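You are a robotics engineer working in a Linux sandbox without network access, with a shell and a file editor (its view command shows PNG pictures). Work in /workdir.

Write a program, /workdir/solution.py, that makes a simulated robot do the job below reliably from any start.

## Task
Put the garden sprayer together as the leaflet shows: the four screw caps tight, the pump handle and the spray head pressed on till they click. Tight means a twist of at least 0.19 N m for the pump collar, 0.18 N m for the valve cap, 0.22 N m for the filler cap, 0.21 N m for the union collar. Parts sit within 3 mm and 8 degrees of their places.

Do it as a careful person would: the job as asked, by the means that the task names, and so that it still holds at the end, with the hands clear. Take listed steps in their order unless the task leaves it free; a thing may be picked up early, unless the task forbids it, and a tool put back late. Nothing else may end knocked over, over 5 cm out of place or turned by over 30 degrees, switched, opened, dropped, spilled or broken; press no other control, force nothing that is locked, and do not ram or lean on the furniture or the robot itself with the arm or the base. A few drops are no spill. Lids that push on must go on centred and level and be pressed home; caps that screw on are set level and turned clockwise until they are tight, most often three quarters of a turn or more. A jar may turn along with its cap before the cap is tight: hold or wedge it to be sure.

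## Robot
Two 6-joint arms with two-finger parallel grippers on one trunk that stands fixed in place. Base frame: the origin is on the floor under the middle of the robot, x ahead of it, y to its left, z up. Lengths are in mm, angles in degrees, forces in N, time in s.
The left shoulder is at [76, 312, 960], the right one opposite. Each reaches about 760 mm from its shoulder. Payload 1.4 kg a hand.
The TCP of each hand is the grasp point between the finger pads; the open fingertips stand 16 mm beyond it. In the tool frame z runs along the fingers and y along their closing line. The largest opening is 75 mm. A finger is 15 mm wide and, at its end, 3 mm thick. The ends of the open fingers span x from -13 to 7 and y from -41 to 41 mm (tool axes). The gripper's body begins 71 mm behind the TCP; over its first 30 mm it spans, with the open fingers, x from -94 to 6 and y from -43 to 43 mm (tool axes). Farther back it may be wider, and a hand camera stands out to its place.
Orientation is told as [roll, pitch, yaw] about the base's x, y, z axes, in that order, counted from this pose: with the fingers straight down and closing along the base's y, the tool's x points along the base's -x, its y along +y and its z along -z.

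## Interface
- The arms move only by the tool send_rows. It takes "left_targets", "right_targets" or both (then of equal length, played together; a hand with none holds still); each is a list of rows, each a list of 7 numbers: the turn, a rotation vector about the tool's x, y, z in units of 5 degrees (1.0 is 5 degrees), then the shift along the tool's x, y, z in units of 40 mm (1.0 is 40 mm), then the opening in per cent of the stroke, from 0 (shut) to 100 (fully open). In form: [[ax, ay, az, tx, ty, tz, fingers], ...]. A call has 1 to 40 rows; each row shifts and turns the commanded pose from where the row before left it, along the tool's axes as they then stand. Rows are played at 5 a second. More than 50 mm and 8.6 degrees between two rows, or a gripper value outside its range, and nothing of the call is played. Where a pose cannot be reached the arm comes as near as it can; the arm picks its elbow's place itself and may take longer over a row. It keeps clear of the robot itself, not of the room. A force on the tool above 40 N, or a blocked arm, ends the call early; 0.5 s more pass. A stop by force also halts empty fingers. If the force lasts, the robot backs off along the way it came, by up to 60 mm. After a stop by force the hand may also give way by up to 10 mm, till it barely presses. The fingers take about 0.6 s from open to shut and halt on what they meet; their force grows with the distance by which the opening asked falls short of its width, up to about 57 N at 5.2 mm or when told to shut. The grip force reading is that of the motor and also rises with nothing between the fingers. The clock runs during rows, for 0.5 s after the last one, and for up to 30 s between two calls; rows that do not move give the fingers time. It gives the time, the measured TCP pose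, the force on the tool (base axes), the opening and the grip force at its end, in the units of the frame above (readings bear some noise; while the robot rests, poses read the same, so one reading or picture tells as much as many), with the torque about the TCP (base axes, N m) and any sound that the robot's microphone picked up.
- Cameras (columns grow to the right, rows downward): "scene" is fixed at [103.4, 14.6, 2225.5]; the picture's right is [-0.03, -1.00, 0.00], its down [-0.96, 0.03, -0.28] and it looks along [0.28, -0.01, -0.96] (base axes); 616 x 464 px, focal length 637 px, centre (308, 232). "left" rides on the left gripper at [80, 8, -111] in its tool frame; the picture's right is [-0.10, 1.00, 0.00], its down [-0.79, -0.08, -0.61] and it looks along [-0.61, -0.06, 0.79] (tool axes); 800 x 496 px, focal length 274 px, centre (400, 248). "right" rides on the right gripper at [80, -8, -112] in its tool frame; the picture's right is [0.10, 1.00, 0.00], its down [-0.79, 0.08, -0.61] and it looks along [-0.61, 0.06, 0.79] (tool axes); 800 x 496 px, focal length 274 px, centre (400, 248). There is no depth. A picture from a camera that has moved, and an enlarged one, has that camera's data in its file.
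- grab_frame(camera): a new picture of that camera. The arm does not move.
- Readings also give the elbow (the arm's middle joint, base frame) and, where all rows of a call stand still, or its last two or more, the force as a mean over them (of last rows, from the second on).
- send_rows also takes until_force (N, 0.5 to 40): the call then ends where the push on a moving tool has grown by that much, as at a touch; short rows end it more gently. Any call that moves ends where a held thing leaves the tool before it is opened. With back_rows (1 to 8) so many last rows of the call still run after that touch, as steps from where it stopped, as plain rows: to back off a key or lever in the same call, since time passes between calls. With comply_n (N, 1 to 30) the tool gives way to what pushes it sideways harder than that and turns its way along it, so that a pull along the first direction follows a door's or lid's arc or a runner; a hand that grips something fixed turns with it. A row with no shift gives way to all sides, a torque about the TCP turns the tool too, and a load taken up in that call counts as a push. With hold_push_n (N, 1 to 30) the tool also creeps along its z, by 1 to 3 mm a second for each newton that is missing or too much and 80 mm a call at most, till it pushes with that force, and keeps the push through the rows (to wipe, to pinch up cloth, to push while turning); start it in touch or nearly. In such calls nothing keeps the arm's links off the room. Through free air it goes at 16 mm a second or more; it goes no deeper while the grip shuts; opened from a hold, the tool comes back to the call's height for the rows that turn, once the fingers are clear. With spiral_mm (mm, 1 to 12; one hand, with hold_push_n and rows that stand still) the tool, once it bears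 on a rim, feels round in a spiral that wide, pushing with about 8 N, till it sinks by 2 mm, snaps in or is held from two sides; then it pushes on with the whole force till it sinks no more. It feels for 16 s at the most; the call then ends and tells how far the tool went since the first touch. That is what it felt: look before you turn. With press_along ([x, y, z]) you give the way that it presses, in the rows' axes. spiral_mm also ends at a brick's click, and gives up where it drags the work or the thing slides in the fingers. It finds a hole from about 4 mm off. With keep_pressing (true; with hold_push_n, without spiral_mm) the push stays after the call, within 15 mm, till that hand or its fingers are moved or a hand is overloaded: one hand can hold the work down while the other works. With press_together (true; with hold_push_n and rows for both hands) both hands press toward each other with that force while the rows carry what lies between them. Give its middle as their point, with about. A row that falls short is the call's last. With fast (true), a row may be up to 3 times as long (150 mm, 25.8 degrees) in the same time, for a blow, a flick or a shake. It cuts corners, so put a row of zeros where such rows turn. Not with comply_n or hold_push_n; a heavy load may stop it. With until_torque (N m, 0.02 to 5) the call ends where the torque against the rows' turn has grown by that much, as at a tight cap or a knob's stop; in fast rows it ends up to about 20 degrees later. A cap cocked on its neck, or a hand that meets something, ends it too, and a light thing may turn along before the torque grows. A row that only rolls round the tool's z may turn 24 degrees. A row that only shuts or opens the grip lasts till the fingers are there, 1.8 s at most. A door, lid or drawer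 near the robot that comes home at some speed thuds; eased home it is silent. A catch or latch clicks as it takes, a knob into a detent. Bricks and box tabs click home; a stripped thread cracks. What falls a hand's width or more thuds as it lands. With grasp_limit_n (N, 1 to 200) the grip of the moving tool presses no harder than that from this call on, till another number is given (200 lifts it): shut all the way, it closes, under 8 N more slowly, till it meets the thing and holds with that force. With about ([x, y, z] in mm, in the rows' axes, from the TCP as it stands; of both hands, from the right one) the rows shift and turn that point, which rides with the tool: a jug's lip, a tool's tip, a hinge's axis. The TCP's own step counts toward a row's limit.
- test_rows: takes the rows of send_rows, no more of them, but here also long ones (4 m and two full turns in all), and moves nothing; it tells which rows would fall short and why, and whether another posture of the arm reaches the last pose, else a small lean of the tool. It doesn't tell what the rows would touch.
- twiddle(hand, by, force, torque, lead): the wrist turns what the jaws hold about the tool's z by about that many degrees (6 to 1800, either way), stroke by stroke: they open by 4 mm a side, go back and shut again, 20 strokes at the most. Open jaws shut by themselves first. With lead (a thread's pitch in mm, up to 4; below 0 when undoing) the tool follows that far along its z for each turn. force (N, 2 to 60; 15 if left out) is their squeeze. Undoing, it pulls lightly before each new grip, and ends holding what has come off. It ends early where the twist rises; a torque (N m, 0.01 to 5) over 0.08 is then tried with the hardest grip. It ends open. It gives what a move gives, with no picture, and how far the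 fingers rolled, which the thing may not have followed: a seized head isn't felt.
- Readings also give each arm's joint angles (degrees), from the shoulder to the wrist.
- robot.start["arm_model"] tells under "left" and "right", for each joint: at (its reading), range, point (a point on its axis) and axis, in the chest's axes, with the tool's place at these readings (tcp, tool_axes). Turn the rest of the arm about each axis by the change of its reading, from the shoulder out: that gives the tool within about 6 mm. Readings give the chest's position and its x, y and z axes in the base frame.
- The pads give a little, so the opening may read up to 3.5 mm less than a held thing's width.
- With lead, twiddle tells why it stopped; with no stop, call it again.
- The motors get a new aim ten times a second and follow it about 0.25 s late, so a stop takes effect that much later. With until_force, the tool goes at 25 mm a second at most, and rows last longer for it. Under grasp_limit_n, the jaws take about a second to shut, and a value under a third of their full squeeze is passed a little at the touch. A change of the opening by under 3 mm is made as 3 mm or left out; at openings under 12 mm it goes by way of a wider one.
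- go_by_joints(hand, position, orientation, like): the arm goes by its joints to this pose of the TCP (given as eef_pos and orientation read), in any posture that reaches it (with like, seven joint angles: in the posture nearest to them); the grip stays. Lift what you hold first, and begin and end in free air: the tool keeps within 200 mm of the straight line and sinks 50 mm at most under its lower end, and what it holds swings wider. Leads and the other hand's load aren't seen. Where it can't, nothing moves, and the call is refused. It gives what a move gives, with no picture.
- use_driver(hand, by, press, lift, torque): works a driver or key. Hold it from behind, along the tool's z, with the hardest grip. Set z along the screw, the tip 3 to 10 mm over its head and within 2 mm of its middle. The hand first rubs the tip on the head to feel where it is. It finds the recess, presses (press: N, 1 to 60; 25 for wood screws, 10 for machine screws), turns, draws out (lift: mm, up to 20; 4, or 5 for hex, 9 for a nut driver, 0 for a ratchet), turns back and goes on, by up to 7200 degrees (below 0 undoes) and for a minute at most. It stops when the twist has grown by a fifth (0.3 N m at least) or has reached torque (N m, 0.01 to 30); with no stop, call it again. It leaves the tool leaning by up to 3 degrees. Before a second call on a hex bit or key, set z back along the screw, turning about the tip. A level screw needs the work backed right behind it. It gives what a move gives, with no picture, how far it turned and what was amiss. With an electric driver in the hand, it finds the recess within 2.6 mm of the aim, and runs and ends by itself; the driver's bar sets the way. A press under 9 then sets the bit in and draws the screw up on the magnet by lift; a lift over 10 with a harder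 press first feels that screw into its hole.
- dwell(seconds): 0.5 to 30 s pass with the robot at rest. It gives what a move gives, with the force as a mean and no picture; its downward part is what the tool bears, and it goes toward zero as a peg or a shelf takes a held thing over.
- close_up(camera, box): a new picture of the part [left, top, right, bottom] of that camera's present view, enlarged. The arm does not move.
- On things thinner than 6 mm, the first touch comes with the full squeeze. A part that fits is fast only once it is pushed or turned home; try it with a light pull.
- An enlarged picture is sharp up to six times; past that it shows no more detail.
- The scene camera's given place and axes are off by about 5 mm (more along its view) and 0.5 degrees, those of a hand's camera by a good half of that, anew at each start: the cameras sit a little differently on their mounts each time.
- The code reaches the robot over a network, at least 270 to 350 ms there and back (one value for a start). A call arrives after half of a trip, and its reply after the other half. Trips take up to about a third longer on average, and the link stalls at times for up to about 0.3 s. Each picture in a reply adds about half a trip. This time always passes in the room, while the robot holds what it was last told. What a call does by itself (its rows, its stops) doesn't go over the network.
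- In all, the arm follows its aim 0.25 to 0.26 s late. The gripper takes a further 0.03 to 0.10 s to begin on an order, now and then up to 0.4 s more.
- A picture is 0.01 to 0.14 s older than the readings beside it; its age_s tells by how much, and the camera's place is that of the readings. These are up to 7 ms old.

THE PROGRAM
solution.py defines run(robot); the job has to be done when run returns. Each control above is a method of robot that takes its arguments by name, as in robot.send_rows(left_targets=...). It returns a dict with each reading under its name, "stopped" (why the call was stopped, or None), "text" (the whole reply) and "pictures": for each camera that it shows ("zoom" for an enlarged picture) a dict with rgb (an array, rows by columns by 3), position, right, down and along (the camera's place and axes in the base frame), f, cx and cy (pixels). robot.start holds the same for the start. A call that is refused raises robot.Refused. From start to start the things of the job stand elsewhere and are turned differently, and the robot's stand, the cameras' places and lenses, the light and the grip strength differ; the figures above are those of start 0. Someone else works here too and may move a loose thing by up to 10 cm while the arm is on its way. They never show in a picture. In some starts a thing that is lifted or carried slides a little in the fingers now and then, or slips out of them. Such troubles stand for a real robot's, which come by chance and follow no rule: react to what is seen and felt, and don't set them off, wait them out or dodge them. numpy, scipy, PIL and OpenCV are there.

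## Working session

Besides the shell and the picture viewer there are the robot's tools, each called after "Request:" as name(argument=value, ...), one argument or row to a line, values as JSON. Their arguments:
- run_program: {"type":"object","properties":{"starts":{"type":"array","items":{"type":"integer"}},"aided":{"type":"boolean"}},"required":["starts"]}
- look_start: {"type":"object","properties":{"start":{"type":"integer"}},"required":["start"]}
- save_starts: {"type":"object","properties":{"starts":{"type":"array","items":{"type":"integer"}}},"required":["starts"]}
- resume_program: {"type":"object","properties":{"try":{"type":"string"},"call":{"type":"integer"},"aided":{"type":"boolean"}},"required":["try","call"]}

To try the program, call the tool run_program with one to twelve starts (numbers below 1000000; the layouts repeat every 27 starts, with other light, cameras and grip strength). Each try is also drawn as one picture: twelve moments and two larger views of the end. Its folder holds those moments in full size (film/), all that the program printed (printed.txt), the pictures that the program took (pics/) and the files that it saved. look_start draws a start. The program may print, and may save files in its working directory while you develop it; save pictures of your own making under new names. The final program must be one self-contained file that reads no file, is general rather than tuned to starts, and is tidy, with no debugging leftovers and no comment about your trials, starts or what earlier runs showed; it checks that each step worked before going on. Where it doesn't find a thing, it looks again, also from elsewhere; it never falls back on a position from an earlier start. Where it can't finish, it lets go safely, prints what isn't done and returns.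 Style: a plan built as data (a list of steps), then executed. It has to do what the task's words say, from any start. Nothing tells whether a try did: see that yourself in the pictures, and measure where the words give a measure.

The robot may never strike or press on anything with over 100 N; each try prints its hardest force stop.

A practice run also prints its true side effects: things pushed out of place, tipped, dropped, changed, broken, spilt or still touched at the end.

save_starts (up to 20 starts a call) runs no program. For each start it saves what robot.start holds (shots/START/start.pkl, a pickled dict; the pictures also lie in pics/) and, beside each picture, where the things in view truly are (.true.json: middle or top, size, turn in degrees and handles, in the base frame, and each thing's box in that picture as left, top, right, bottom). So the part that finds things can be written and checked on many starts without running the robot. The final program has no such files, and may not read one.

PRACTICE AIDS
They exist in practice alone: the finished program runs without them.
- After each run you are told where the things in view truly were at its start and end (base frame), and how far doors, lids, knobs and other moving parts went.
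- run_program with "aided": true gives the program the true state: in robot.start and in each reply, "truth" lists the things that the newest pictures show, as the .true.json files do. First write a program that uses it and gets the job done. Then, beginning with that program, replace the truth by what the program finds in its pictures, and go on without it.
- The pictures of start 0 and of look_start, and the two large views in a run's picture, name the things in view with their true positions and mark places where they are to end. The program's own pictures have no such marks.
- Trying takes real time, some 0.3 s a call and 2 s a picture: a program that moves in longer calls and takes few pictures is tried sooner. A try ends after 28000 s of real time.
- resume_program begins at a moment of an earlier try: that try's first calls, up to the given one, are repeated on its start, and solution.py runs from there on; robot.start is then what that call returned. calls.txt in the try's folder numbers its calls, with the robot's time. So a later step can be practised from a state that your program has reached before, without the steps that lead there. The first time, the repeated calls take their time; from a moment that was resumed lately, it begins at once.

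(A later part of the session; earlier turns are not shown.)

```bash
cd /workdir; ls; ls src dev; wc -l src/*.py dev/drv.py; cat solution.py
```

```text
dev
mont.py
pics
runs
shots
solution.py
src
start0
dev:
L6.pkl
P13.pkl
P15.pkl
P9.pkl
__pycache__
drv.py
ed.py
exp1.py
fake.py
fr1.py
fr2.py
fr3.py
fr4.py
fr5.py
fr6.py
fr7.py
lg.sh
mos.py
pfit.py
pl.py
rb.py
ref.png
sfm.py
t1.py
t10.py
t11.py
t12.py
t13.py
t14.py
t15.py
t16.py
t17.py
t18.py
t2.py
t20.py
t3.py
t4.py
t5.py
t6.py
t7.py
t8.py
t9.py
viz.py

src:
__pycache__
a_geom.py
b_chain.py
c_solids.py
d_fit.py
e_calib.py
f_shapes.py
g_arm.py
h_cell.py
hooks.py
j_grasp.py
k_skill.py
   90 src/a_geom.py
   90 src/b_chain.py
  207 src/c_solids.py
  240 src/d_fit.py
   88 src/e_calib.py
  181 src/f_shapes.py
  236 src/g_arm.py
  301 src/h_cell.py
   32 src/hooks.py
  146 src/j_grasp.py
  210 src/k_skill.py
   45 dev/drv.py
 1866 total
import sys; sys.path.insert(0,'/workdir/dev')
from drv import *
def run(robot):
    robot=hooks.Counted(robot)
    f=load(robot,'017_start1/state_s6',607);c=f.cell;arm,put=f.keep;hooks.S['tr']=lambda n:tr1(f,n)
    arm.slide(shifted(arm.tool,put.back),7);c.parts['filler cap'].state='fitted';c.parts['filler cap'].known=True;c.parts['filler cap'].pose=pose([-30,76,842.4])
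    arm.resync()
    for step in (Step('valve cap','valve',854,888.2,[(866.2,'pin')]),Step('union collar','union',853,920.7,[(892.3,'riser'),(868.4,'riser')]),Step('pump collar','pump',854,924.3,[(885.3,'rod'),(873.2,'barrel')])):
        part=c.parts[step.part];arm,put=f.bring(step);spot=f.lower(arm,step)
        arm.slide(f.upright_at(arm,spot,857),4,touching=True)
        probe(f,arm,step,spot,9,1.5);truth(f,step.part);f.keep=arm,put;save(f,'set'+step.neck)
        f.screw(arm,put,step);put.back=put.last.back
        finish(f,arm,put,step);truth(f,step.part);save(f,step.neck)
        pickle.dump(hooks.S['data'],open('data.pkl','wb'))
    step=Step('handle','pump',915,924.3,[(924.3,'rod')]);part=c.parts[step.part]
    arm,put=f.bring(step);spot=f.lower(arm,step);f.keep=arm,put;save(f,'sethandle');arm.grip(0,grasp_limit_n=200)
    T=f.upright_at(arm,spot,918)
    for k in range(1,16):
        G=shifted(T,-UP*2.5*k);st=arm.slide(G,2,touching=True);log('press',part.pose[:3,3],part.axis,'short',(arm.tool-G)[:3,3],arm.force,tr1(f,'handle'),[k for k in hooks.S['last'] if not k.startswith(('left','right','chest'))])
        if st or arm.force[2]>33 or 'click' in arm.heard: break
    f.sight(arm,step,None);arm.slide(arm.tool,2,touching=True);finish(f,arm,put,step);truth(f,step.part);save(f,'handle')
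    pickle.dump(hooks.S['data'],open('data.pkl','wb'))
```

```bash
cd /workdir; cat src/a_geom.py src/b_chain.py src/c_solids.py
```

```text
import numpy as np
from scipy.spatial.transform import Rotation

# --------------------------------------------------------------------------------------
# Geometry helpers. A pose is a 4 x 4 matrix; lengths are in mm.
# --------------------------------------------------------------------------------------

UP = np.array([0.0, 0.0, 1.0])
TOOL_DOWN = np.diag([-1.0, 1.0, -1.0])


def unit(v):
    v = np.asarray(v, float)
    return v / np.maximum(np.linalg.norm(v, axis=-1, keepdims=True), 1e-12)


def rot(vector):
    return Rotation.from_rotvec(np.asarray(vector, float)).as_matrix()


def rotvec(matrix):
    return Rotation.from_matrix(matrix).as_rotvec()


def pose(position=(0, 0, 0), rotation=None):
    T = np.eye(4)
    T[:3, 3] = position
    if rotation is not None:
        T[:3, :3] = rotation
    return T


def inv(T):
    return pose(-T[:3, :3].T @ T[:3, 3], T[:3, :3].T)


def apply(T, points):
    return np.asarray(points, float) @ T[:3, :3].T + T[:3, 3]


def shifted(T, by):
    return pose(by) @ T


def turned(T, vector, about):
    R = rot(vector)
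    return pose(about - R @ about, R) @ T


def angle_between(a, b):
    return float(np.degrees(np.arctan2(np.linalg.norm(np.cross(a, b)), np.dot(a, b))))


def swing(a, b):
    """The shortest turn, as a rotation vector, that takes direction a to b."""
    return unit(np.cross(a, b)) * np.radians(angle_between(a, b))


def wrap(degrees):
    return (degrees + 180.0) % 360.0 - 180.0


def axis_pose(origin, axis, side=None):
    """A pose whose z is the axis and whose x points toward side."""
    z = unit(axis)
    if side is None:
        side = np.array([1.0, 0, 0]) if abs(z[0]) < 0.9 else np.array([0, 1.0, 0])
    y = unit(np.cross(z, side))
    return pose(origin, np.column_stack([np.cross(y, z), y, z]))


def tool_axes(yaw, tilt):
    """Tool axes with a level closing line; the fingers lean by tilt toward the heading yaw."""
    yaw, tilt = np.broadcast_arrays(np.radians(yaw), np.radians(tilt))
    cy, sy, ct, st = np.cos(yaw), np.sin(yaw), np.cos(tilt), np.sin(tilt)
    x = np.stack([-ct * cy, -ct * sy, -st], -1)
    y = np.stack([-sy, cy, 0 * cy], -1)
    z = np.stack([st * cy, st * sy, -ct], -1)
    return np.stack([x, y, z], -1)


def blend(A, B, share):
    turn = rotvec(B[:3, :3] @ A[:3, :3].T)
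    return pose(A[:3, 3] + share * (B[:3, 3] - A[:3, 3]), rot(share * turn) @ A[:3, :3])


def gap(A, B):
    """Distance in mm and angle in degrees between two poses."""
    return (float(np.linalg.norm(A[:3, 3] - B[:3, 3])),
            float(np.degrees(np.linalg.norm(rotvec(A[:3, :3].T @ B[:3, :3])))))
from a_geom import *

# --------------------------------------------------------------------------------------
# Arm kinematics
# --------------------------------------------------------------------------------------


class Chain:
    """Closed-form kinematics of one arm, with its measures taken from the arm model.

    Its six angles are: heading, shoulder, elbow, wrist pitch, wrist yaw and roll, in degrees;
    with all of them zero the arm stands straight up.
    """

    JOINTS = [0, 1, 3, 4, 5, 6]

    def __init__(self, model, chest):
        points = np.array(model["point"])[self.JOINTS] + chest
        axes = np.array(model["axis"])[self.JOINTS]
        tool = pose(np.array(model["tcp"]) + chest, np.array(model["tool_axes"]).T)
        x, z = tool[:3, 0], tool[:3, 2]
        wrist = points[5] + z * np.dot(points[4] - points[5], z)
        self.base = np.array([points[0, 0], points[0, 1], points[1, 2]])
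        self.shoulder = np.linalg.norm(points[1] - self.base)
        self.upper = np.linalg.norm(points[2] - points[1])
        self.fore = np.linalg.norm(points[3] - points[2])
        self.neck = np.linalg.norm(wrist - points[3])
        self.hand = np.array([np.dot(tool[:3, 3] - wrist, x), 0, np.dot(tool[:3, 3] - wrist, z)])
        angles = self.solve(tool[None])[0][0]
        signs = np.sign(np.sum(self.frames(angles)[1] * axes, axis=1))
        span = np.array(model["range"])[self.JOINTS] - np.array(model["at"])[self.JOINTS, None]
        self.limits = np.sort(angles[:, None] + signs[:, None] * span, axis=1)

    def solve(self, tools):
        """Angles for an array of tool poses, and by how many mm the arm is short of stretched."""
        R, z = tools[:, :3, :3], tools[:, :3, 2]
        wrist = tools[:, :3, 3] - R @ self.hand - self.base
        heading = np.arctan2(wrist[:, 1], wrist[:, 0])
        out = np.stack([np.cos(heading), np.sin(heading), 0 * heading], 1)
        side = np.stack([-out[:, 1], out[:, 0], 0 * heading], 1)
        pitch = np.arctan2(np.sum(z * out, 1), z[:, 2]) % (2 * np.pi)
        yaw = np.arcsin(np.clip(np.sum(z * side, 1), -1, 1))
        ahead = out * np.cos(pitch)[:, None] - UP * np.sin(pitch)[:, None]
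        roll = np.arctan2(-np.sum(ahead * R[:, :, 1], 1), np.sum(ahead * R[:, :, 0], 1))
        r = np.hypot(wrist[:, 0], wrist[:, 1]) - self.shoulder - self.neck * np.sin(pitch)
        h = wrist[:, 2] - self.neck * np.cos(pitch)
        far = np.hypot(r, h)
        cosine = (far ** 2 - self.upper ** 2 - self.fore ** 2) / (2 * self.upper * self.fore)
        elbow = np.arccos(np.clip(cosine, -1, 1))
        lean = np.arctan2(r, h) - np.arctan2(self.fore * np.sin(elbow),
                                             self.upper + self.fore * np.cos(elbow))
        angles = np.stack([heading, lean, elbow, pitch - lean - elbow, yaw, roll], 1)
        return np.degrees(angles), self.upper + self.fore - far

    def slack(self, tools):
        """How far each pose is from the nearest limit of the arm, in degrees or mm."""
        angles, spare = self.solve(tools)
        room = np.minimum(angles - self.limits[:, 0], self.limits[:, 1] - angles).min(axis=1)
        return np.minimum(room, spare)

    def angles(self, tool):
        return self.solve(tool[None])[0][0]

    def frames(self, angles):
        """Joint points, joint axes and the tool pose; angles may be an array of postures."""
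        q = np.radians(np.asarray(angles, float))
        heading, yaw, roll = q[..., 0, None], q[..., 4, None], q[..., 5, None]
        zero = 0 * heading
        out = np.concatenate([np.cos(heading), np.sin(heading), zero], -1)
        side = np.concatenate([-np.sin(heading), np.cos(heading), zero], -1)
        leans = np.cumsum(q[..., 1:4], -1)[..., None]
        links = out[..., None, :] * np.sin(leans) + UP * np.cos(leans)
        base = self.base + zero
        shoulder = base + self.shoulder * out
        elbow = shoulder + self.upper * links[..., 0, :]
        bend = elbow + self.fore * links[..., 1, :]
        wrist = bend + self.neck * links[..., 2, :]
        ahead = np.cross(side, links[..., 2, :])
        z = links[..., 2, :] * np.cos(yaw) + side * np.sin(yaw)
        x = ahead * np.cos(roll) + np.cross(z, ahead) * np.sin(roll)
        tool = np.zeros(q.shape[:-1] + (4, 4))
        tool[..., :3, :3] = np.stack([x, np.cross(z, x), z], -1)
        tool[..., :3, 3] = wrist + tool[..., :3, :3] @ self.hand
        tool[..., 3, 3] = 1
        points = np.stack([base, shoulder, elbow, bend, wrist, wrist], -2)
        axes = np.stack([UP + zero, side, side, side, -ahead, z], -2)
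        return points, axes, tool

    def tool(self, angles):
        return self.frames(angles)[2]
from b_chain import *
from scipy.spatial import ConvexHull

# --------------------------------------------------------------------------------------
# Solids. Each tells its edges as seen from an eye, what it hides, and how far points are
# from it. An edge sample is a point, the edge's direction, the outward normal and a kind.
# --------------------------------------------------------------------------------------

OUTLINE, CREASE, PRINTED = 0, 1, 2


def stack_edges(pieces):
    if not pieces:
        return np.zeros((0, 3)), np.zeros((0, 3)), np.zeros((0, 3)), np.zeros(0, int)
    return tuple(np.concatenate(column) for column in zip(*pieces))


def straight_edge(a, b, normal, kind, spacing):
    count = max(1, int(np.linalg.norm(b - a) / spacing))
    share = (np.arange(count)[:, None] + 0.5) / count
    return (a + share * (b - a), np.tile(unit(b - a), (count, 1)), np.tile(normal, (count, 1)),
            np.full(count, kind))


class Lathe:
    """A solid of revolution, from a closed outline of (radius, height) that runs anticlockwise."""

    def __init__(self, outline, place=None):
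        self.place = np.eye(4) if place is None else place
        self.a = np.array(outline, float)
        self.b = np.roll(self.a, -1, axis=0)
        along = unit(self.b - self.a)
        self.normals = np.column_stack([along[:, 1], -along[:, 0]])
        before = np.roll(along, 1, axis=0)
        self.bends = np.arctan2(before[:, 0] * along[:, 1] - before[:, 1] * along[:, 0],
                                np.sum(before * along, 1))
        self.radius, self.low, self.high = self.a[:, 0].max(), *np.sort(self.a[:, 1])[[0, -1]]
        self.centre = apply(self.place, [0, 0, (self.low + self.high) / 2])
        self.size = np.hypot(self.radius, (self.high - self.low) / 2)

    def edges(self, eye, spacing):
        eye = apply(np.linalg.inv(self.place), eye)
        far, bearing = np.hypot(eye[0], eye[1]), np.arctan2(eye[1], eye[0])
        pieces = []
        for i, (r, z) in enumerate(self.a):
            now, before = self.normals[i], self.normals[i - 1]
            if r > 0 and abs(self.bends[i]) > 0.1:
                count = max(16, int(2 * np.pi * r / spacing))
                phi = (np.arange(count) + 0.5) * 2 * np.pi / count
                out = np.column_stack([np.cos(phi + bearing), np.sin(phi + bearing), 0 * phi])
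                facing = [n[0] * (far * np.cos(phi) - r) + n[1] * (eye[2] - z) > 0
                          for n in (now, before)]
                outline = (facing[0] != facing[1]) & (self.bends[i] > 0)
                keep = outline | (facing[0] & facing[1] & (abs(self.bends[i]) > 0.7))
                mean = unit(now + before)
                pieces.append(((out * r + UP * z)[keep], np.cross(UP, out)[keep],
                               (out * mean[0] + UP * mean[1])[keep],
                               np.where(outline, OUTLINE, CREASE)[keep]))
            if now[0] > 0.05 and np.linalg.norm(self.b[i] - self.a[i]) > min(2.0, spacing):
                cosine = (now[0] * r - now[1] * (eye[2] - z)) / (now[0] * max(far, 1e-6))
                for sign in (-1, 1) if abs(cosine) < 1 else ():
                    phi = bearing + sign * np.arccos(cosine)
                    out = np.array([np.cos(phi), np.sin(phi), 0])
                    ends = [out * p[0] + UP * p[1] for p in (self.a[i], self.b[i])]
                    pieces.append(straight_edge(*ends, out * now[0] + UP * now[1], OUTLINE, spacing))
        points, along, normals, kinds = stack_edges(pieces)
        R = self.place[:3, :3]
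        return apply(self.place, points), along @ R.T, normals @ R.T, kinds

    def hides(self, eye, points):
        back = np.linalg.inv(self.place)
        p = apply(back, points)[:, :, None]
        d = apply(back, eye)[None, :, None] - p
        rise = self.b[:, 1] - self.a[:, 1]
        flat = np.abs(rise) < 1e-9
        with np.errstate(all="ignore"):
            t = (self.a[flat, 1] - p[:, 2]) / d[:, 2]
            r = np.hypot(p[:, 0] + t * d[:, 0], p[:, 1] + t * d[:, 1])
            hit = ((t > 0) & (t < 1) & ((r - self.a[flat, 0]) * (r - self.b[flat, 0]) < 0)).any(1)
            a, b = self.a[~flat], self.b[~flat]
            slope = (b[:, 0] - a[:, 0]) / rise[~flat]
            r0, r1 = a[:, 0] + slope * (p[:, 2] - a[:, 1]), slope * d[:, 2]
            square = d[:, 0] ** 2 + d[:, 1] ** 2 - r1 ** 2
            half = p[:, 0] * d[:, 0] + p[:, 1] * d[:, 1] - r0 * r1
            root = np.sqrt(half ** 2 - square * (p[:, 0] ** 2 + p[:, 1] ** 2 - r0 ** 2))
            for t in ((root - half) / square, (-root - half) / square):
                z = p[:, 2] + t * d[:, 2]
                hit |= ((t > 0) & (t < 1) & ((z - a[:, 1]) * (z - b[:, 1]) < 0)).any(1)
        return hit

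    def distance(self, points):
        p = apply(np.linalg.inv(self.place), points)
        q = np.column_stack([np.hypot(p[:, 0], p[:, 1]), p[:, 2]])[:, None] - self.a
        along = self.b - self.a
        share = np.clip(np.sum(q * along, 2) / np.sum(along ** 2, 1), 0, 1)
        nearest = np.linalg.norm(q - share[..., None] * along, axis=2)
        nearest = nearest[:, (self.a[:, 0] > 0) | (self.b[:, 0] > 0)].min(1)
        level = (q[..., 1] >= 0) != (q[..., 1] >= along[:, 1])
        crossed = level & (self.normals[:, 0] * np.sum(q * self.normals, 2) < 0)
        return np.where(crossed.sum(1) % 2, -nearest, nearest)

    def surface(self, spacing):
        rings = []
        for a, b in zip(self.a, self.b):
            for share in np.arange(0, 1, min(1.0, spacing / np.linalg.norm(b - a))):
                r, z = a + share * (b - a)
                phi = np.linspace(0, 2 * np.pi, max(6, int(2 * np.pi * r / spacing)), endpoint=False)
                rings.append(np.column_stack([r * np.cos(phi), r * np.sin(phi), z + 0 * phi]))
        return apply(self.place, np.concatenate(rings))


class Hull:
    """The convex hull of some points."""

    def __init__(self, points):
        hull = ConvexHull(points)
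        self.corners = hull.points[hull.vertices]
        self.triangles = hull.points[hull.simplices]
        self.planes = np.unique(np.round(hull.equations, 6), axis=0)
        self.centre = (hull.min_bound + hull.max_bound) / 2
        self.size = np.linalg.norm(self.corners - self.centre, axis=1).max()
        face, slot = np.nonzero(hull.neighbors > np.arange(len(hull.simplices))[:, None])
        sides = np.stack([hull.equations[face], hull.equations[hull.neighbors[face, slot]]], 1)
        ends = hull.points[hull.simplices[face[:, None], (slot[:, None] + [1, 2]) % 3]]
        flatness = np.sum(sides[:, 0, :3] * sides[:, 1, :3], 1)
        real = flatness < 0.9999
        self.sides, self.ends, self.sharp = sides[real], ends[real], flatness[real] < 0.7

    def edges(self, eye, spacing):
        facing = self.sides[..., :3] @ eye + self.sides[..., 3] > 0
        outline = facing[:, 0] != facing[:, 1]
        long = np.linalg.norm(self.ends[:, 0] - self.ends[:, 1], axis=1) > spacing / 2
        return stack_edges([
            straight_edge(*self.ends[i], unit(self.sides[i, :, :3].sum(0)),
                          OUTLINE if outline[i] else CREASE, spacing)
            for i in np.nonzero(long & (outline | (facing.all(1) & self.sharp)))[0]])

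    def hides(self, eye, points):
        start = points @ self.planes[:, :3].T + self.planes[:, 3]
        rate = (eye - points) @ self.planes[:, :3].T
        t = -start / np.where(np.abs(rate) < 1e-9, 1e-9, rate)
        enter = np.where(rate < 0, t, 0).max(1)
        return enter < np.where(rate < 0, 1, t).min(1).clip(max=1)

    def distance(self, points):
        return (points @ self.planes[:, :3].T + self.planes[:, 3]).max(1)

    def surface(self, spacing):
        edges = [straight_edge(a, b, UP, CREASE, spacing)[0] for a, b in self.ends]
        return np.concatenate(edges + [self.corners])


class Lines:
    """Edges of one kind, given by their ends; they hide and obstruct nothing."""

    def __init__(self, lines, normal, kind):
        self.lines, self.normal, self.kind = np.array(lines, float), np.array(normal, float), kind
        self.centre, self.size = self.lines.mean((0, 1)), 0.0

    def edges(self, eye, spacing):
        return stack_edges([straight_edge(a, b, self.normal, self.kind, spacing) for a, b in self.lines])


def box(xs, ys, zs, rounding=0.0):
    spans = [(min(s) + rounding, max(s) - rounding) for s in (xs, ys, zs)]
    arc = np.linspace(0, np.pi / 2, 4)
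    eighth = np.array([[np.cos(a) * np.cos(b), np.sin(a) * np.cos(b), np.sin(b)]
                       for a in arc for b in arc]) * rounding
    return np.concatenate([[spans[0][i], spans[1][j], spans[2][k]] + eighth * (2 * np.array([i, j, k]) - 1)
                           for i in (0, 1) for j in (0, 1) for k in (0, 1)])


class Thing:
    """Solids at a pose. Those of a thing that isn't crisp only hide and obstruct."""

    def __init__(self, name, solids, place=None, crisp=True):
        self.name, self.solids, self.crisp = name, solids, crisp
        self.pose = np.eye(4) if place is None else place

    def edges(self, eye, spacing):
        eye = apply(inv(self.pose), eye)
        points, along, normals, kinds = stack_edges([s.edges(eye, spacing) for s in self.solids])
        R = self.pose[:3, :3]
        return apply(self.pose, points), along @ R.T, normals @ R.T, kinds

    def hides(self, eye, points):
        back = inv(self.pose)
        eye, points = apply(back, eye), apply(back, points)
        rays = unit(points - eye)
        hidden = np.zeros(len(points), bool)
        for solid in self.solids:
            near = ~hidden & (np.linalg.norm(np.cross(rays, solid.centre - eye), axis=1) < solid.size)
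            if near.any():
                hidden[near] = solid.hides(eye, points[near])
        return hidden

    def distance(self, points, within):
        """Distance of each point, or its value of within where it is farther than that."""
        points = apply(inv(self.pose), points)
        result = np.broadcast_to(within, len(points)).astype(float)
        for solid in self.solids:
            if solid.size:
                offsets = points - solid.centre
                near = np.nonzero(np.einsum("ij,ij->i", offsets, offsets) < (solid.size + within) ** 2)[0]
                if len(near):
                    result[near] = np.minimum(result[near], solid.distance(points[near]))
        return result
```

```bash
cd /workdir; cat src/d_fit.py src/e_calib.py
```

```text
from c_solids import *
import cv2

# --------------------------------------------------------------------------------------
# Fitting things and cameras to the edges in pictures
# --------------------------------------------------------------------------------------


class View:
    """A picture and the best known pose of its camera. Its blinds hide things in it alone."""

    def __init__(self, picture, place, blinds=()):
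        self.rgb, self.f = picture["rgb"], picture["f"]
        self.middle = np.array([picture["cx"], picture["cy"]])
        self.size = np.array(self.rgb.shape[1::-1])
        self.pose, self.blinds, self.blurred = place, list(blinds), {}

    @property
    def eye(self):
        return self.pose[:3, 3]

    def project(self, points):
        p = apply(inv(self.pose), points)
        return self.middle + self.f * p[..., :2] / np.maximum(p[..., 2:], 1e-3), p[..., 2]

    def rays(self, pixels):
        flat = (np.asarray(pixels, float) - self.middle) / self.f
        return np.concatenate([flat, np.ones(flat.shape[:-1] + (1,))], -1) @ self.pose[:3, :3].T

    def shows(self, pixels, border=3):
        return np.all((pixels > border) & (pixels < self.size - border), axis=-1)

    def smooth(self, sigma):
        sigma = float(0.8 * 1.5 ** np.round(np.log(max(sigma, 0.8) / 0.8) / np.log(1.5)))
        if sigma not in self.blurred:
            self.blurred = {sigma: cv2.GaussianBlur(self.rgb.astype(np.float32), (0, 0), sigma)}
        return self.blurred[sigma]


def sample(image, pixels):
    """Image values at an array of pixel positions."""
    flat = pixels.reshape(-1, 2).astype(np.float32) - 0.5
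    padded = np.pad(flat, ((0, -len(flat) % 512 or 512), (0, 0))).reshape(-1, 512, 2)
    values = cv2.remap(image, padded, None, cv2.INTER_LINEAR, borderMode=cv2.BORDER_REPLICATE)
    return values.reshape(-1, *image.shape[2:])[:len(flat)].reshape(pixels.shape[:-1] + image.shape[2:])


class Edges:
    """The edge samples of a thing that a view shows."""

    def __init__(self, view, thing, others, step=7.0, most=500):
        centre = apply(thing.pose, np.mean([s.centre for s in thing.solids], axis=0))
        spacing = step * max(np.linalg.norm(centre - view.eye), 80.0) / view.f
        points, along, normals, kinds = thing.edges(view.eye, max(spacing, 0.8))
        pixels, depth = view.project(points)
        keep = np.nonzero(view.shows(pixels) & (depth > 30))[0]
        keep = keep[::1 + len(keep) // (2 * most)]
        for other in [thing] + [t for t in list(others) + view.blinds if t is not thing]:
            lift = 0.08 if other is thing else 0.3
            keep = keep[~other.hides(view.eye, points[keep] + lift * normals[keep])]
        self.view, self.thing = view, thing
        self.points, self.kinds = points[keep], kinds[keep]
        self.pixels, self.depth = pixels[keep], depth[keep]
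        self.along = unit(view.project(self.points + 0.1 * along[keep])[0] - self.pixels)
        across = self.along[:, ::-1] * [1, -1]
        outward = view.project(self.points + 0.1 * normals[keep])[0] - self.pixels
        self.across = across * np.where(np.sum(across * outward, 1) < 0, -1, 1)[:, None]

    def __len__(self):
        return len(self.points)

    def slopes(self):
        """Pixels that each sample moves across its edge per unit of a twist (shift, turn)."""
        flat = (self.pixels - self.view.middle) / self.view.f
        local = np.column_stack([self.across, -np.sum(self.across * flat, 1)])
        pull = (local * (self.view.f / self.depth)[:, None]) @ self.view.pose[:3, :3].T
        return np.hstack([pull, np.cross(self.points, pull)])

    def peaks(self, reach, count=5):
        """Offsets in pixels and strengths (0 to 1) of the picture's edges across each sample."""
        step = max(1.0, reach / 30)
        offsets = np.arange(-np.ceil(reach / step) - 5, np.ceil(reach / step) + 6) * step
        image = self.view.smooth(0.7 * step)
        line = self.pixels[:, None] + offsets[:, None] * self.across[:, None]
        ahead, behind = (sample(image, line + side * 2 * step * self.along[:, None]) for side in (1, -1))
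        colours = (ahead + behind + sample(image, line)) / 3
        change = np.linalg.norm(colours[:, 4:-2] - colours[:, 2:-4], axis=2)
        aslant = np.linalg.norm(ahead - behind, axis=2)[:, 3:-3]
        grey = colours.mean(2)
        dip = np.minimum(grey[:, 6:], grey[:, :-6]) - grey[:, 3:-3]
        valley = (grey[:, 6:] + grey[:, :-6]) / 2 - grey[:, 3:-3]
        printed = (self.kinds == PRINTED)[:, None]
        response = np.where(printed, valley, change)
        contrast = np.where(printed, 2 * dip, change - 0.6 * aslant) / (grey[:, 3:-3] + 25)
        left, mid, right = response[:, :-2], response[:, 1:-1], response[:, 2:]
        strength = np.maximum(contrast[:, 1:-1] - 0.02, 0)
        strength = strength / (strength + 0.15) * ((mid >= left) & (mid > right))
        strength = strength * self.view.shows(line[:, 4:-4], 2)
        where = offsets[4:-4] + step * 0.5 * (left - right) / np.minimum(left - 2 * mid + right, -1e-6)
        best = np.argsort(-strength, axis=1)[:, :count]
        return np.take_along_axis(where, best, 1), np.take_along_axis(strength, best, 1), step


def twists(centre, shift, turn, axes=None):
    """The ways a body may be off, one standard deviation each: mm along and degrees about axes."""
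    axes = np.eye(3) if axes is None else axes[:3, :3]
    shifts = (axes * shift).T
    turns = (axes * np.radians(turn)).T
    ways = np.vstack([np.hstack([shifts, 0 * shifts]), np.hstack([np.cross(centre, turns), turns])])
    return ways[np.abs(ways).sum(1) > 0].T


def twisted(T, twist):
    """A pose moved by a twist, which is small where the pose stands."""
    shift = twist[:3] + np.cross(twist[3:], T[:3, 3])
    return pose(T[:3, 3] + shift, rot(twist[3:]) @ T[:3, :3])


class Fit:
    """Moves views and things till the things' edges lie on those in the pictures.

    Each freedom is a list of views and things that move together, and their twists. The fit
    looks for edges within each of the reaches (mm) in turn.
    """

    def __init__(self, views, things, freedoms, reaches=(3.0, 1.2), others=(), step=7.0):
        self.views, self.things, self.step = views, things, step
        self.hiding = list(things) + list(others)
        self.ways, start = {}, 0
        count = sum(ways.shape[1] for _, ways in freedoms)
        for members, ways in freedoms:
            for member in members:
                self.ways.setdefault(member, np.zeros((6, count)))[:, start:start + ways.shape[1]] = ways
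            start += ways.shape[1]
        self.moved, self.spread = np.zeros(count), np.eye(count)
        self.groups, self.hits = [], []
        for turn, reach in enumerate(reaches):
            self.settle(reach, search=turn == 0)

    def settle(self, reach, search):
        still = np.zeros((6, len(self.moved)))
        groups = [Edges(v, t, self.hiding, self.step) for v in self.views for t in self.things if t.crisp]
        self.groups = [g for g in groups if len(g)]
        if not self.groups:
            return
        columns = []
        for g in self.groups:
            scale = g.view.f / g.depth
            span = max(reach * np.median(scale), 3.0)
            where, strength, step = g.peaks(span)
            slopes = g.slopes() @ (self.ways.get(g.thing, still) - self.ways.get(g.view, still))
            trust = np.where(g.kinds == CREASE, 0.5, 1.0) / np.sqrt(1 + len(g) / 40)
            columns.append((where, strength, slopes, np.full(len(g), span),
                            np.hypot(0.6 * step, 0.15 * scale), trust))
        where, strength, slopes, span, noise, trust = (np.concatenate(c) for c in zip(*columns))

        def merit(moves, width):
            miss = (where[None] - (moves @ slopes.T)[..., None]) / width[:, None]
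            found = (strength * np.exp(-0.5 * miss ** 2)).max(2)
            return found @ trust - 0.15 * np.sum((moves + self.moved) ** 2, 1)

        def climb(move, widths):
            for width in widths:
                miss = where - (slopes @ move)[:, None]
                pull = strength ** 2 * np.exp(-0.5 * (miss / width[:, None]) ** 2)
                total = pull.sum(1)
                weight = trust * total / (total + 0.04) / width ** 2
                normal = (slopes.T * weight) @ slopes + np.eye(len(move))
                offset = (pull * miss).sum(1) / (total + 1e-12)
                move = move + np.linalg.solve(normal, slopes.T @ (weight * offset) - move - self.moved)
            return move, normal

        starts = np.zeros((1, len(self.moved)))
        if search:
            guesses = np.random.default_rng(0).normal(size=(240, len(self.moved))) * 1.2
            scores = np.concatenate([merit(g, np.maximum(span / 5, noise)) for g in np.split(guesses, 8)])
            starts = np.vstack([starts, guesses[np.argsort(-scores)[:5]]])
        widths = [np.maximum(span * share, noise) for share in (.35, .3, .25, .2, .15, .1, .07, .05, 0, 0)]
        climbs = [climb(start, widths) for start in starts]
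        move, normal = climbs[int(np.argmax(merit(np.array([c[0] for c in climbs]), 1.5 * noise)))]
        self.moved += move
        self.spread = np.linalg.inv(normal)
        for member, ways in self.ways.items():
            member.pose = twisted(member.pose, ways @ move)
        miss = (where - (slopes @ move)[:, None]) / noise[:, None]
        hits = ((strength > 0.2) & (np.abs(miss) < 2.2)).any(1)
        self.hits = np.split(hits, np.cumsum([len(g) for g in self.groups])[:-1])

    def support(self, thing=None, view=None):
        """The share of outline samples that met an edge, and how many were in view."""
        hits = [h[g.kinds != CREASE] for g, h in zip(self.groups, self.hits)
                if thing in (None, g.thing) and view in (None, g.view)]
        hits = np.concatenate(hits) if hits else np.zeros(0)
        return (float(hits.mean()) if len(hits) else 0.0), len(hits)

    def shows(self, part):
        """Whether each view that should show a fair piece of a part bears it out."""
        shares = [self.support(part, view) for view in self.views]
        return self.support(part)[1] >= 20 and all(share >= part.crispness or count < 25 for share, count in shares)

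    def doubt(self, member, centre):
        """Covariance of the shift of a point of a member, and of its turn."""
        ways = self.ways[member]
        ways = np.vstack([ways[:3] + np.cross(ways[3:].T, centre).T, ways[3:]])
        return ways @ self.spread @ ways.T

    def knowledge(self, member):
        """The inverse covariance, from the pictures alone, of a member that is free in all ways."""
        ways = self.ways[member]
        used = np.abs(ways).sum(0) > 0
        ways = np.vstack([ways[:3] + np.cross(ways[3:].T, member.pose[:3, 3]).T, ways[3:]])[:, used]
        back = np.linalg.inv(ways)
        return back.T @ (np.linalg.inv(self.spread[np.ix_(used, used)]) - np.eye(6)) @ back


def likeness(view, edges, moves, blur):
    """How well the edges lie on the picture's after each of an array of rigid moves."""
    image = view.smooth(blur)
    scale = 2.5 * blur / (image.mean(2) + 25)
    dx, dy = (cv2.Sobel(image, -1, *order, ksize=1) / 2 for order in ((1, 0), (0, 1)))
    xx, yy, xy = (dx * dx).sum(2), (dy * dy).sum(2), (dx * dy).sum(2)
    size = np.sqrt(xx + yy) + 1e-6
    strength = size * scale / (size * scale + 0.15)
    field = np.dstack([xx - yy, 2 * xy]) * (strength / size ** 2)[..., None]
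    points, across = (np.concatenate([getattr(e, name) for e in edges]) for name in ("points", "across"))
    doubled = np.column_stack([across[:, 0] ** 2 - across[:, 1] ** 2, 2 * across[:, 0] * across[:, 1]])
    scores = []
    for batch in np.array_split(moves, 1 + len(moves) * len(points) // 200000):
        pixels = view.project(points @ np.swapaxes(batch[:, :3, :3], 1, 2) + batch[:, None, :3, 3])[0]
        found = np.sum(sample(field.astype(np.float32), pixels) * doubled, 2)
        scores.append(np.mean(found * view.shows(pixels), 1))
    return np.concatenate(scores)


def moves_of(twists_, centre):
    """Rigid moves for an array of twists that are small at the centre."""
    moves = np.tile(np.eye(4), (len(twists_), 1, 1))
    moves[:, :3, :3] = rot(twists_[:, 3:])
    moves[:, :3, 3] = centre + twists_[:, :3] + np.cross(twists_[:, 3:], centre) - moves[:, :3, :3] @ centre
    return moves
from d_fit import *

# --------------------------------------------------------------------------------------
# Where an arm truly is. The bench's frame has the base's axes and its origin under the tank.
# --------------------------------------------------------------------------------------


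def twist_between(A, B):
    """The twist that takes pose A to B, as a shift of its origin and a turn."""
    return np.concatenate([B[..., :3, 3] - A[..., :3, 3],
                           rotvec(B[..., :3, :3] @ np.swapaxes(A[..., :3, :3], -1, -2))], -1)


def about_origin(point):
    """Turns a shift of the point and a turn about it into a twist."""
    change = np.eye(6)
    change[:3, 3:] = np.cross(point, np.eye(3)).T
    return change


class Calibration:
    """An arm's joint offsets, its place at the bench and its camera's place on the hand.

    They are learnt from the pictures in which the bench has been found.
    """

    SPREAD = np.array([0.8, 0.8, 1.0, 4.0, 2.0, 2.0] + [16.0, 14.0, 8.0] + [2.0, 2.0, 3.5] + [0.3] * 3)
    SCATTER = np.array([0.6] * 3 + [np.radians(0.12)] * 3)

    def __init__(self, chain, mount, bench):
        self.chain, self.given_mount, self.bench = chain, mount, np.asarray(bench, float)
        self.values, self.spread = np.zeros(15), np.diag(self.SPREAD ** 2)
        self.sights, self.mount_sights = [], []

    def mount(self, values=None):
        values = self.values if values is None else values
        return self.given_mount @ pose(values[9:12], rot(np.radians(values[12:])))

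    def true_tool(self, angles, values=None):
        values = self.values if values is None else values
        return shifted(self.chain.tool(angles + values[:6]), values[6:9] - self.bench)

    def camera(self, angles, values=None):
        return self.true_tool(angles, values) @ self.mount(values)

    def postures(self, tools):
        """The angles that the motors read at true tool poses, and the slack that is left."""
        angles, spare = self.chain.solve(shifted(tools, self.bench - self.values[6:9]))
        angles = angles - self.values[:6]
        limits = self.chain.limits
        room = np.minimum(angles - limits[:, 0], limits[:, 1] - angles).min(axis=1)
        return angles, np.minimum(room, spare)

    def linearised(self, place):
        now = place(self.values)
        return now, np.stack([twist_between(now, place(self.values + 0.01 * way)) / 0.01
                              for way in np.eye(15)], -1)

    def doubt(self, angles):
        """The ways in which the camera may be off at a posture."""
        now, slopes = self.linearised(lambda values: self.camera(angles, values))
        spread = slopes @ self.spread @ slopes.T + np.diag(self.SCATTER ** 2)
        return about_origin(now[:3, 3]) @ np.linalg.cholesky(spread)

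    def learn(self, angles, camera, knowledge):
        """Takes in a camera's pose, known by the given inverse covariance."""
        knowledge = np.linalg.solve(np.eye(6) + knowledge * self.SCATTER ** 2, knowledge)
        self.sights.append((angles, camera, knowledge))
        self.update()

    def learn_mount(self, mount, knowledge):
        self.mount_sights.append((mount, knowledge))
        self.update()

    def update(self):
        for _ in range(3):
            normal, pull = np.diag(self.SPREAD ** -2.0), -self.values / self.SPREAD ** 2
            terms = [(*self.linearised(self.mount), *sight) for sight in self.mount_sights]
            if self.sights:
                angles, cameras, knowledge = (np.array(column) for column in zip(*self.sights))
                terms += zip(*self.linearised(lambda v: self.camera(angles, v)), cameras, knowledge)
            for now, slopes, seen, knowledge in terms:
                miss = twist_between(now, seen)
                knowledge = knowledge / (1 + max(0.0, miss @ knowledge @ miss - 15) / 30)
                normal += slopes.T @ knowledge @ slopes
                pull += slopes.T @ knowledge @ miss
            self.spread = np.linalg.inv(normal)
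            self.values = self.values + self.spread @ pull
```

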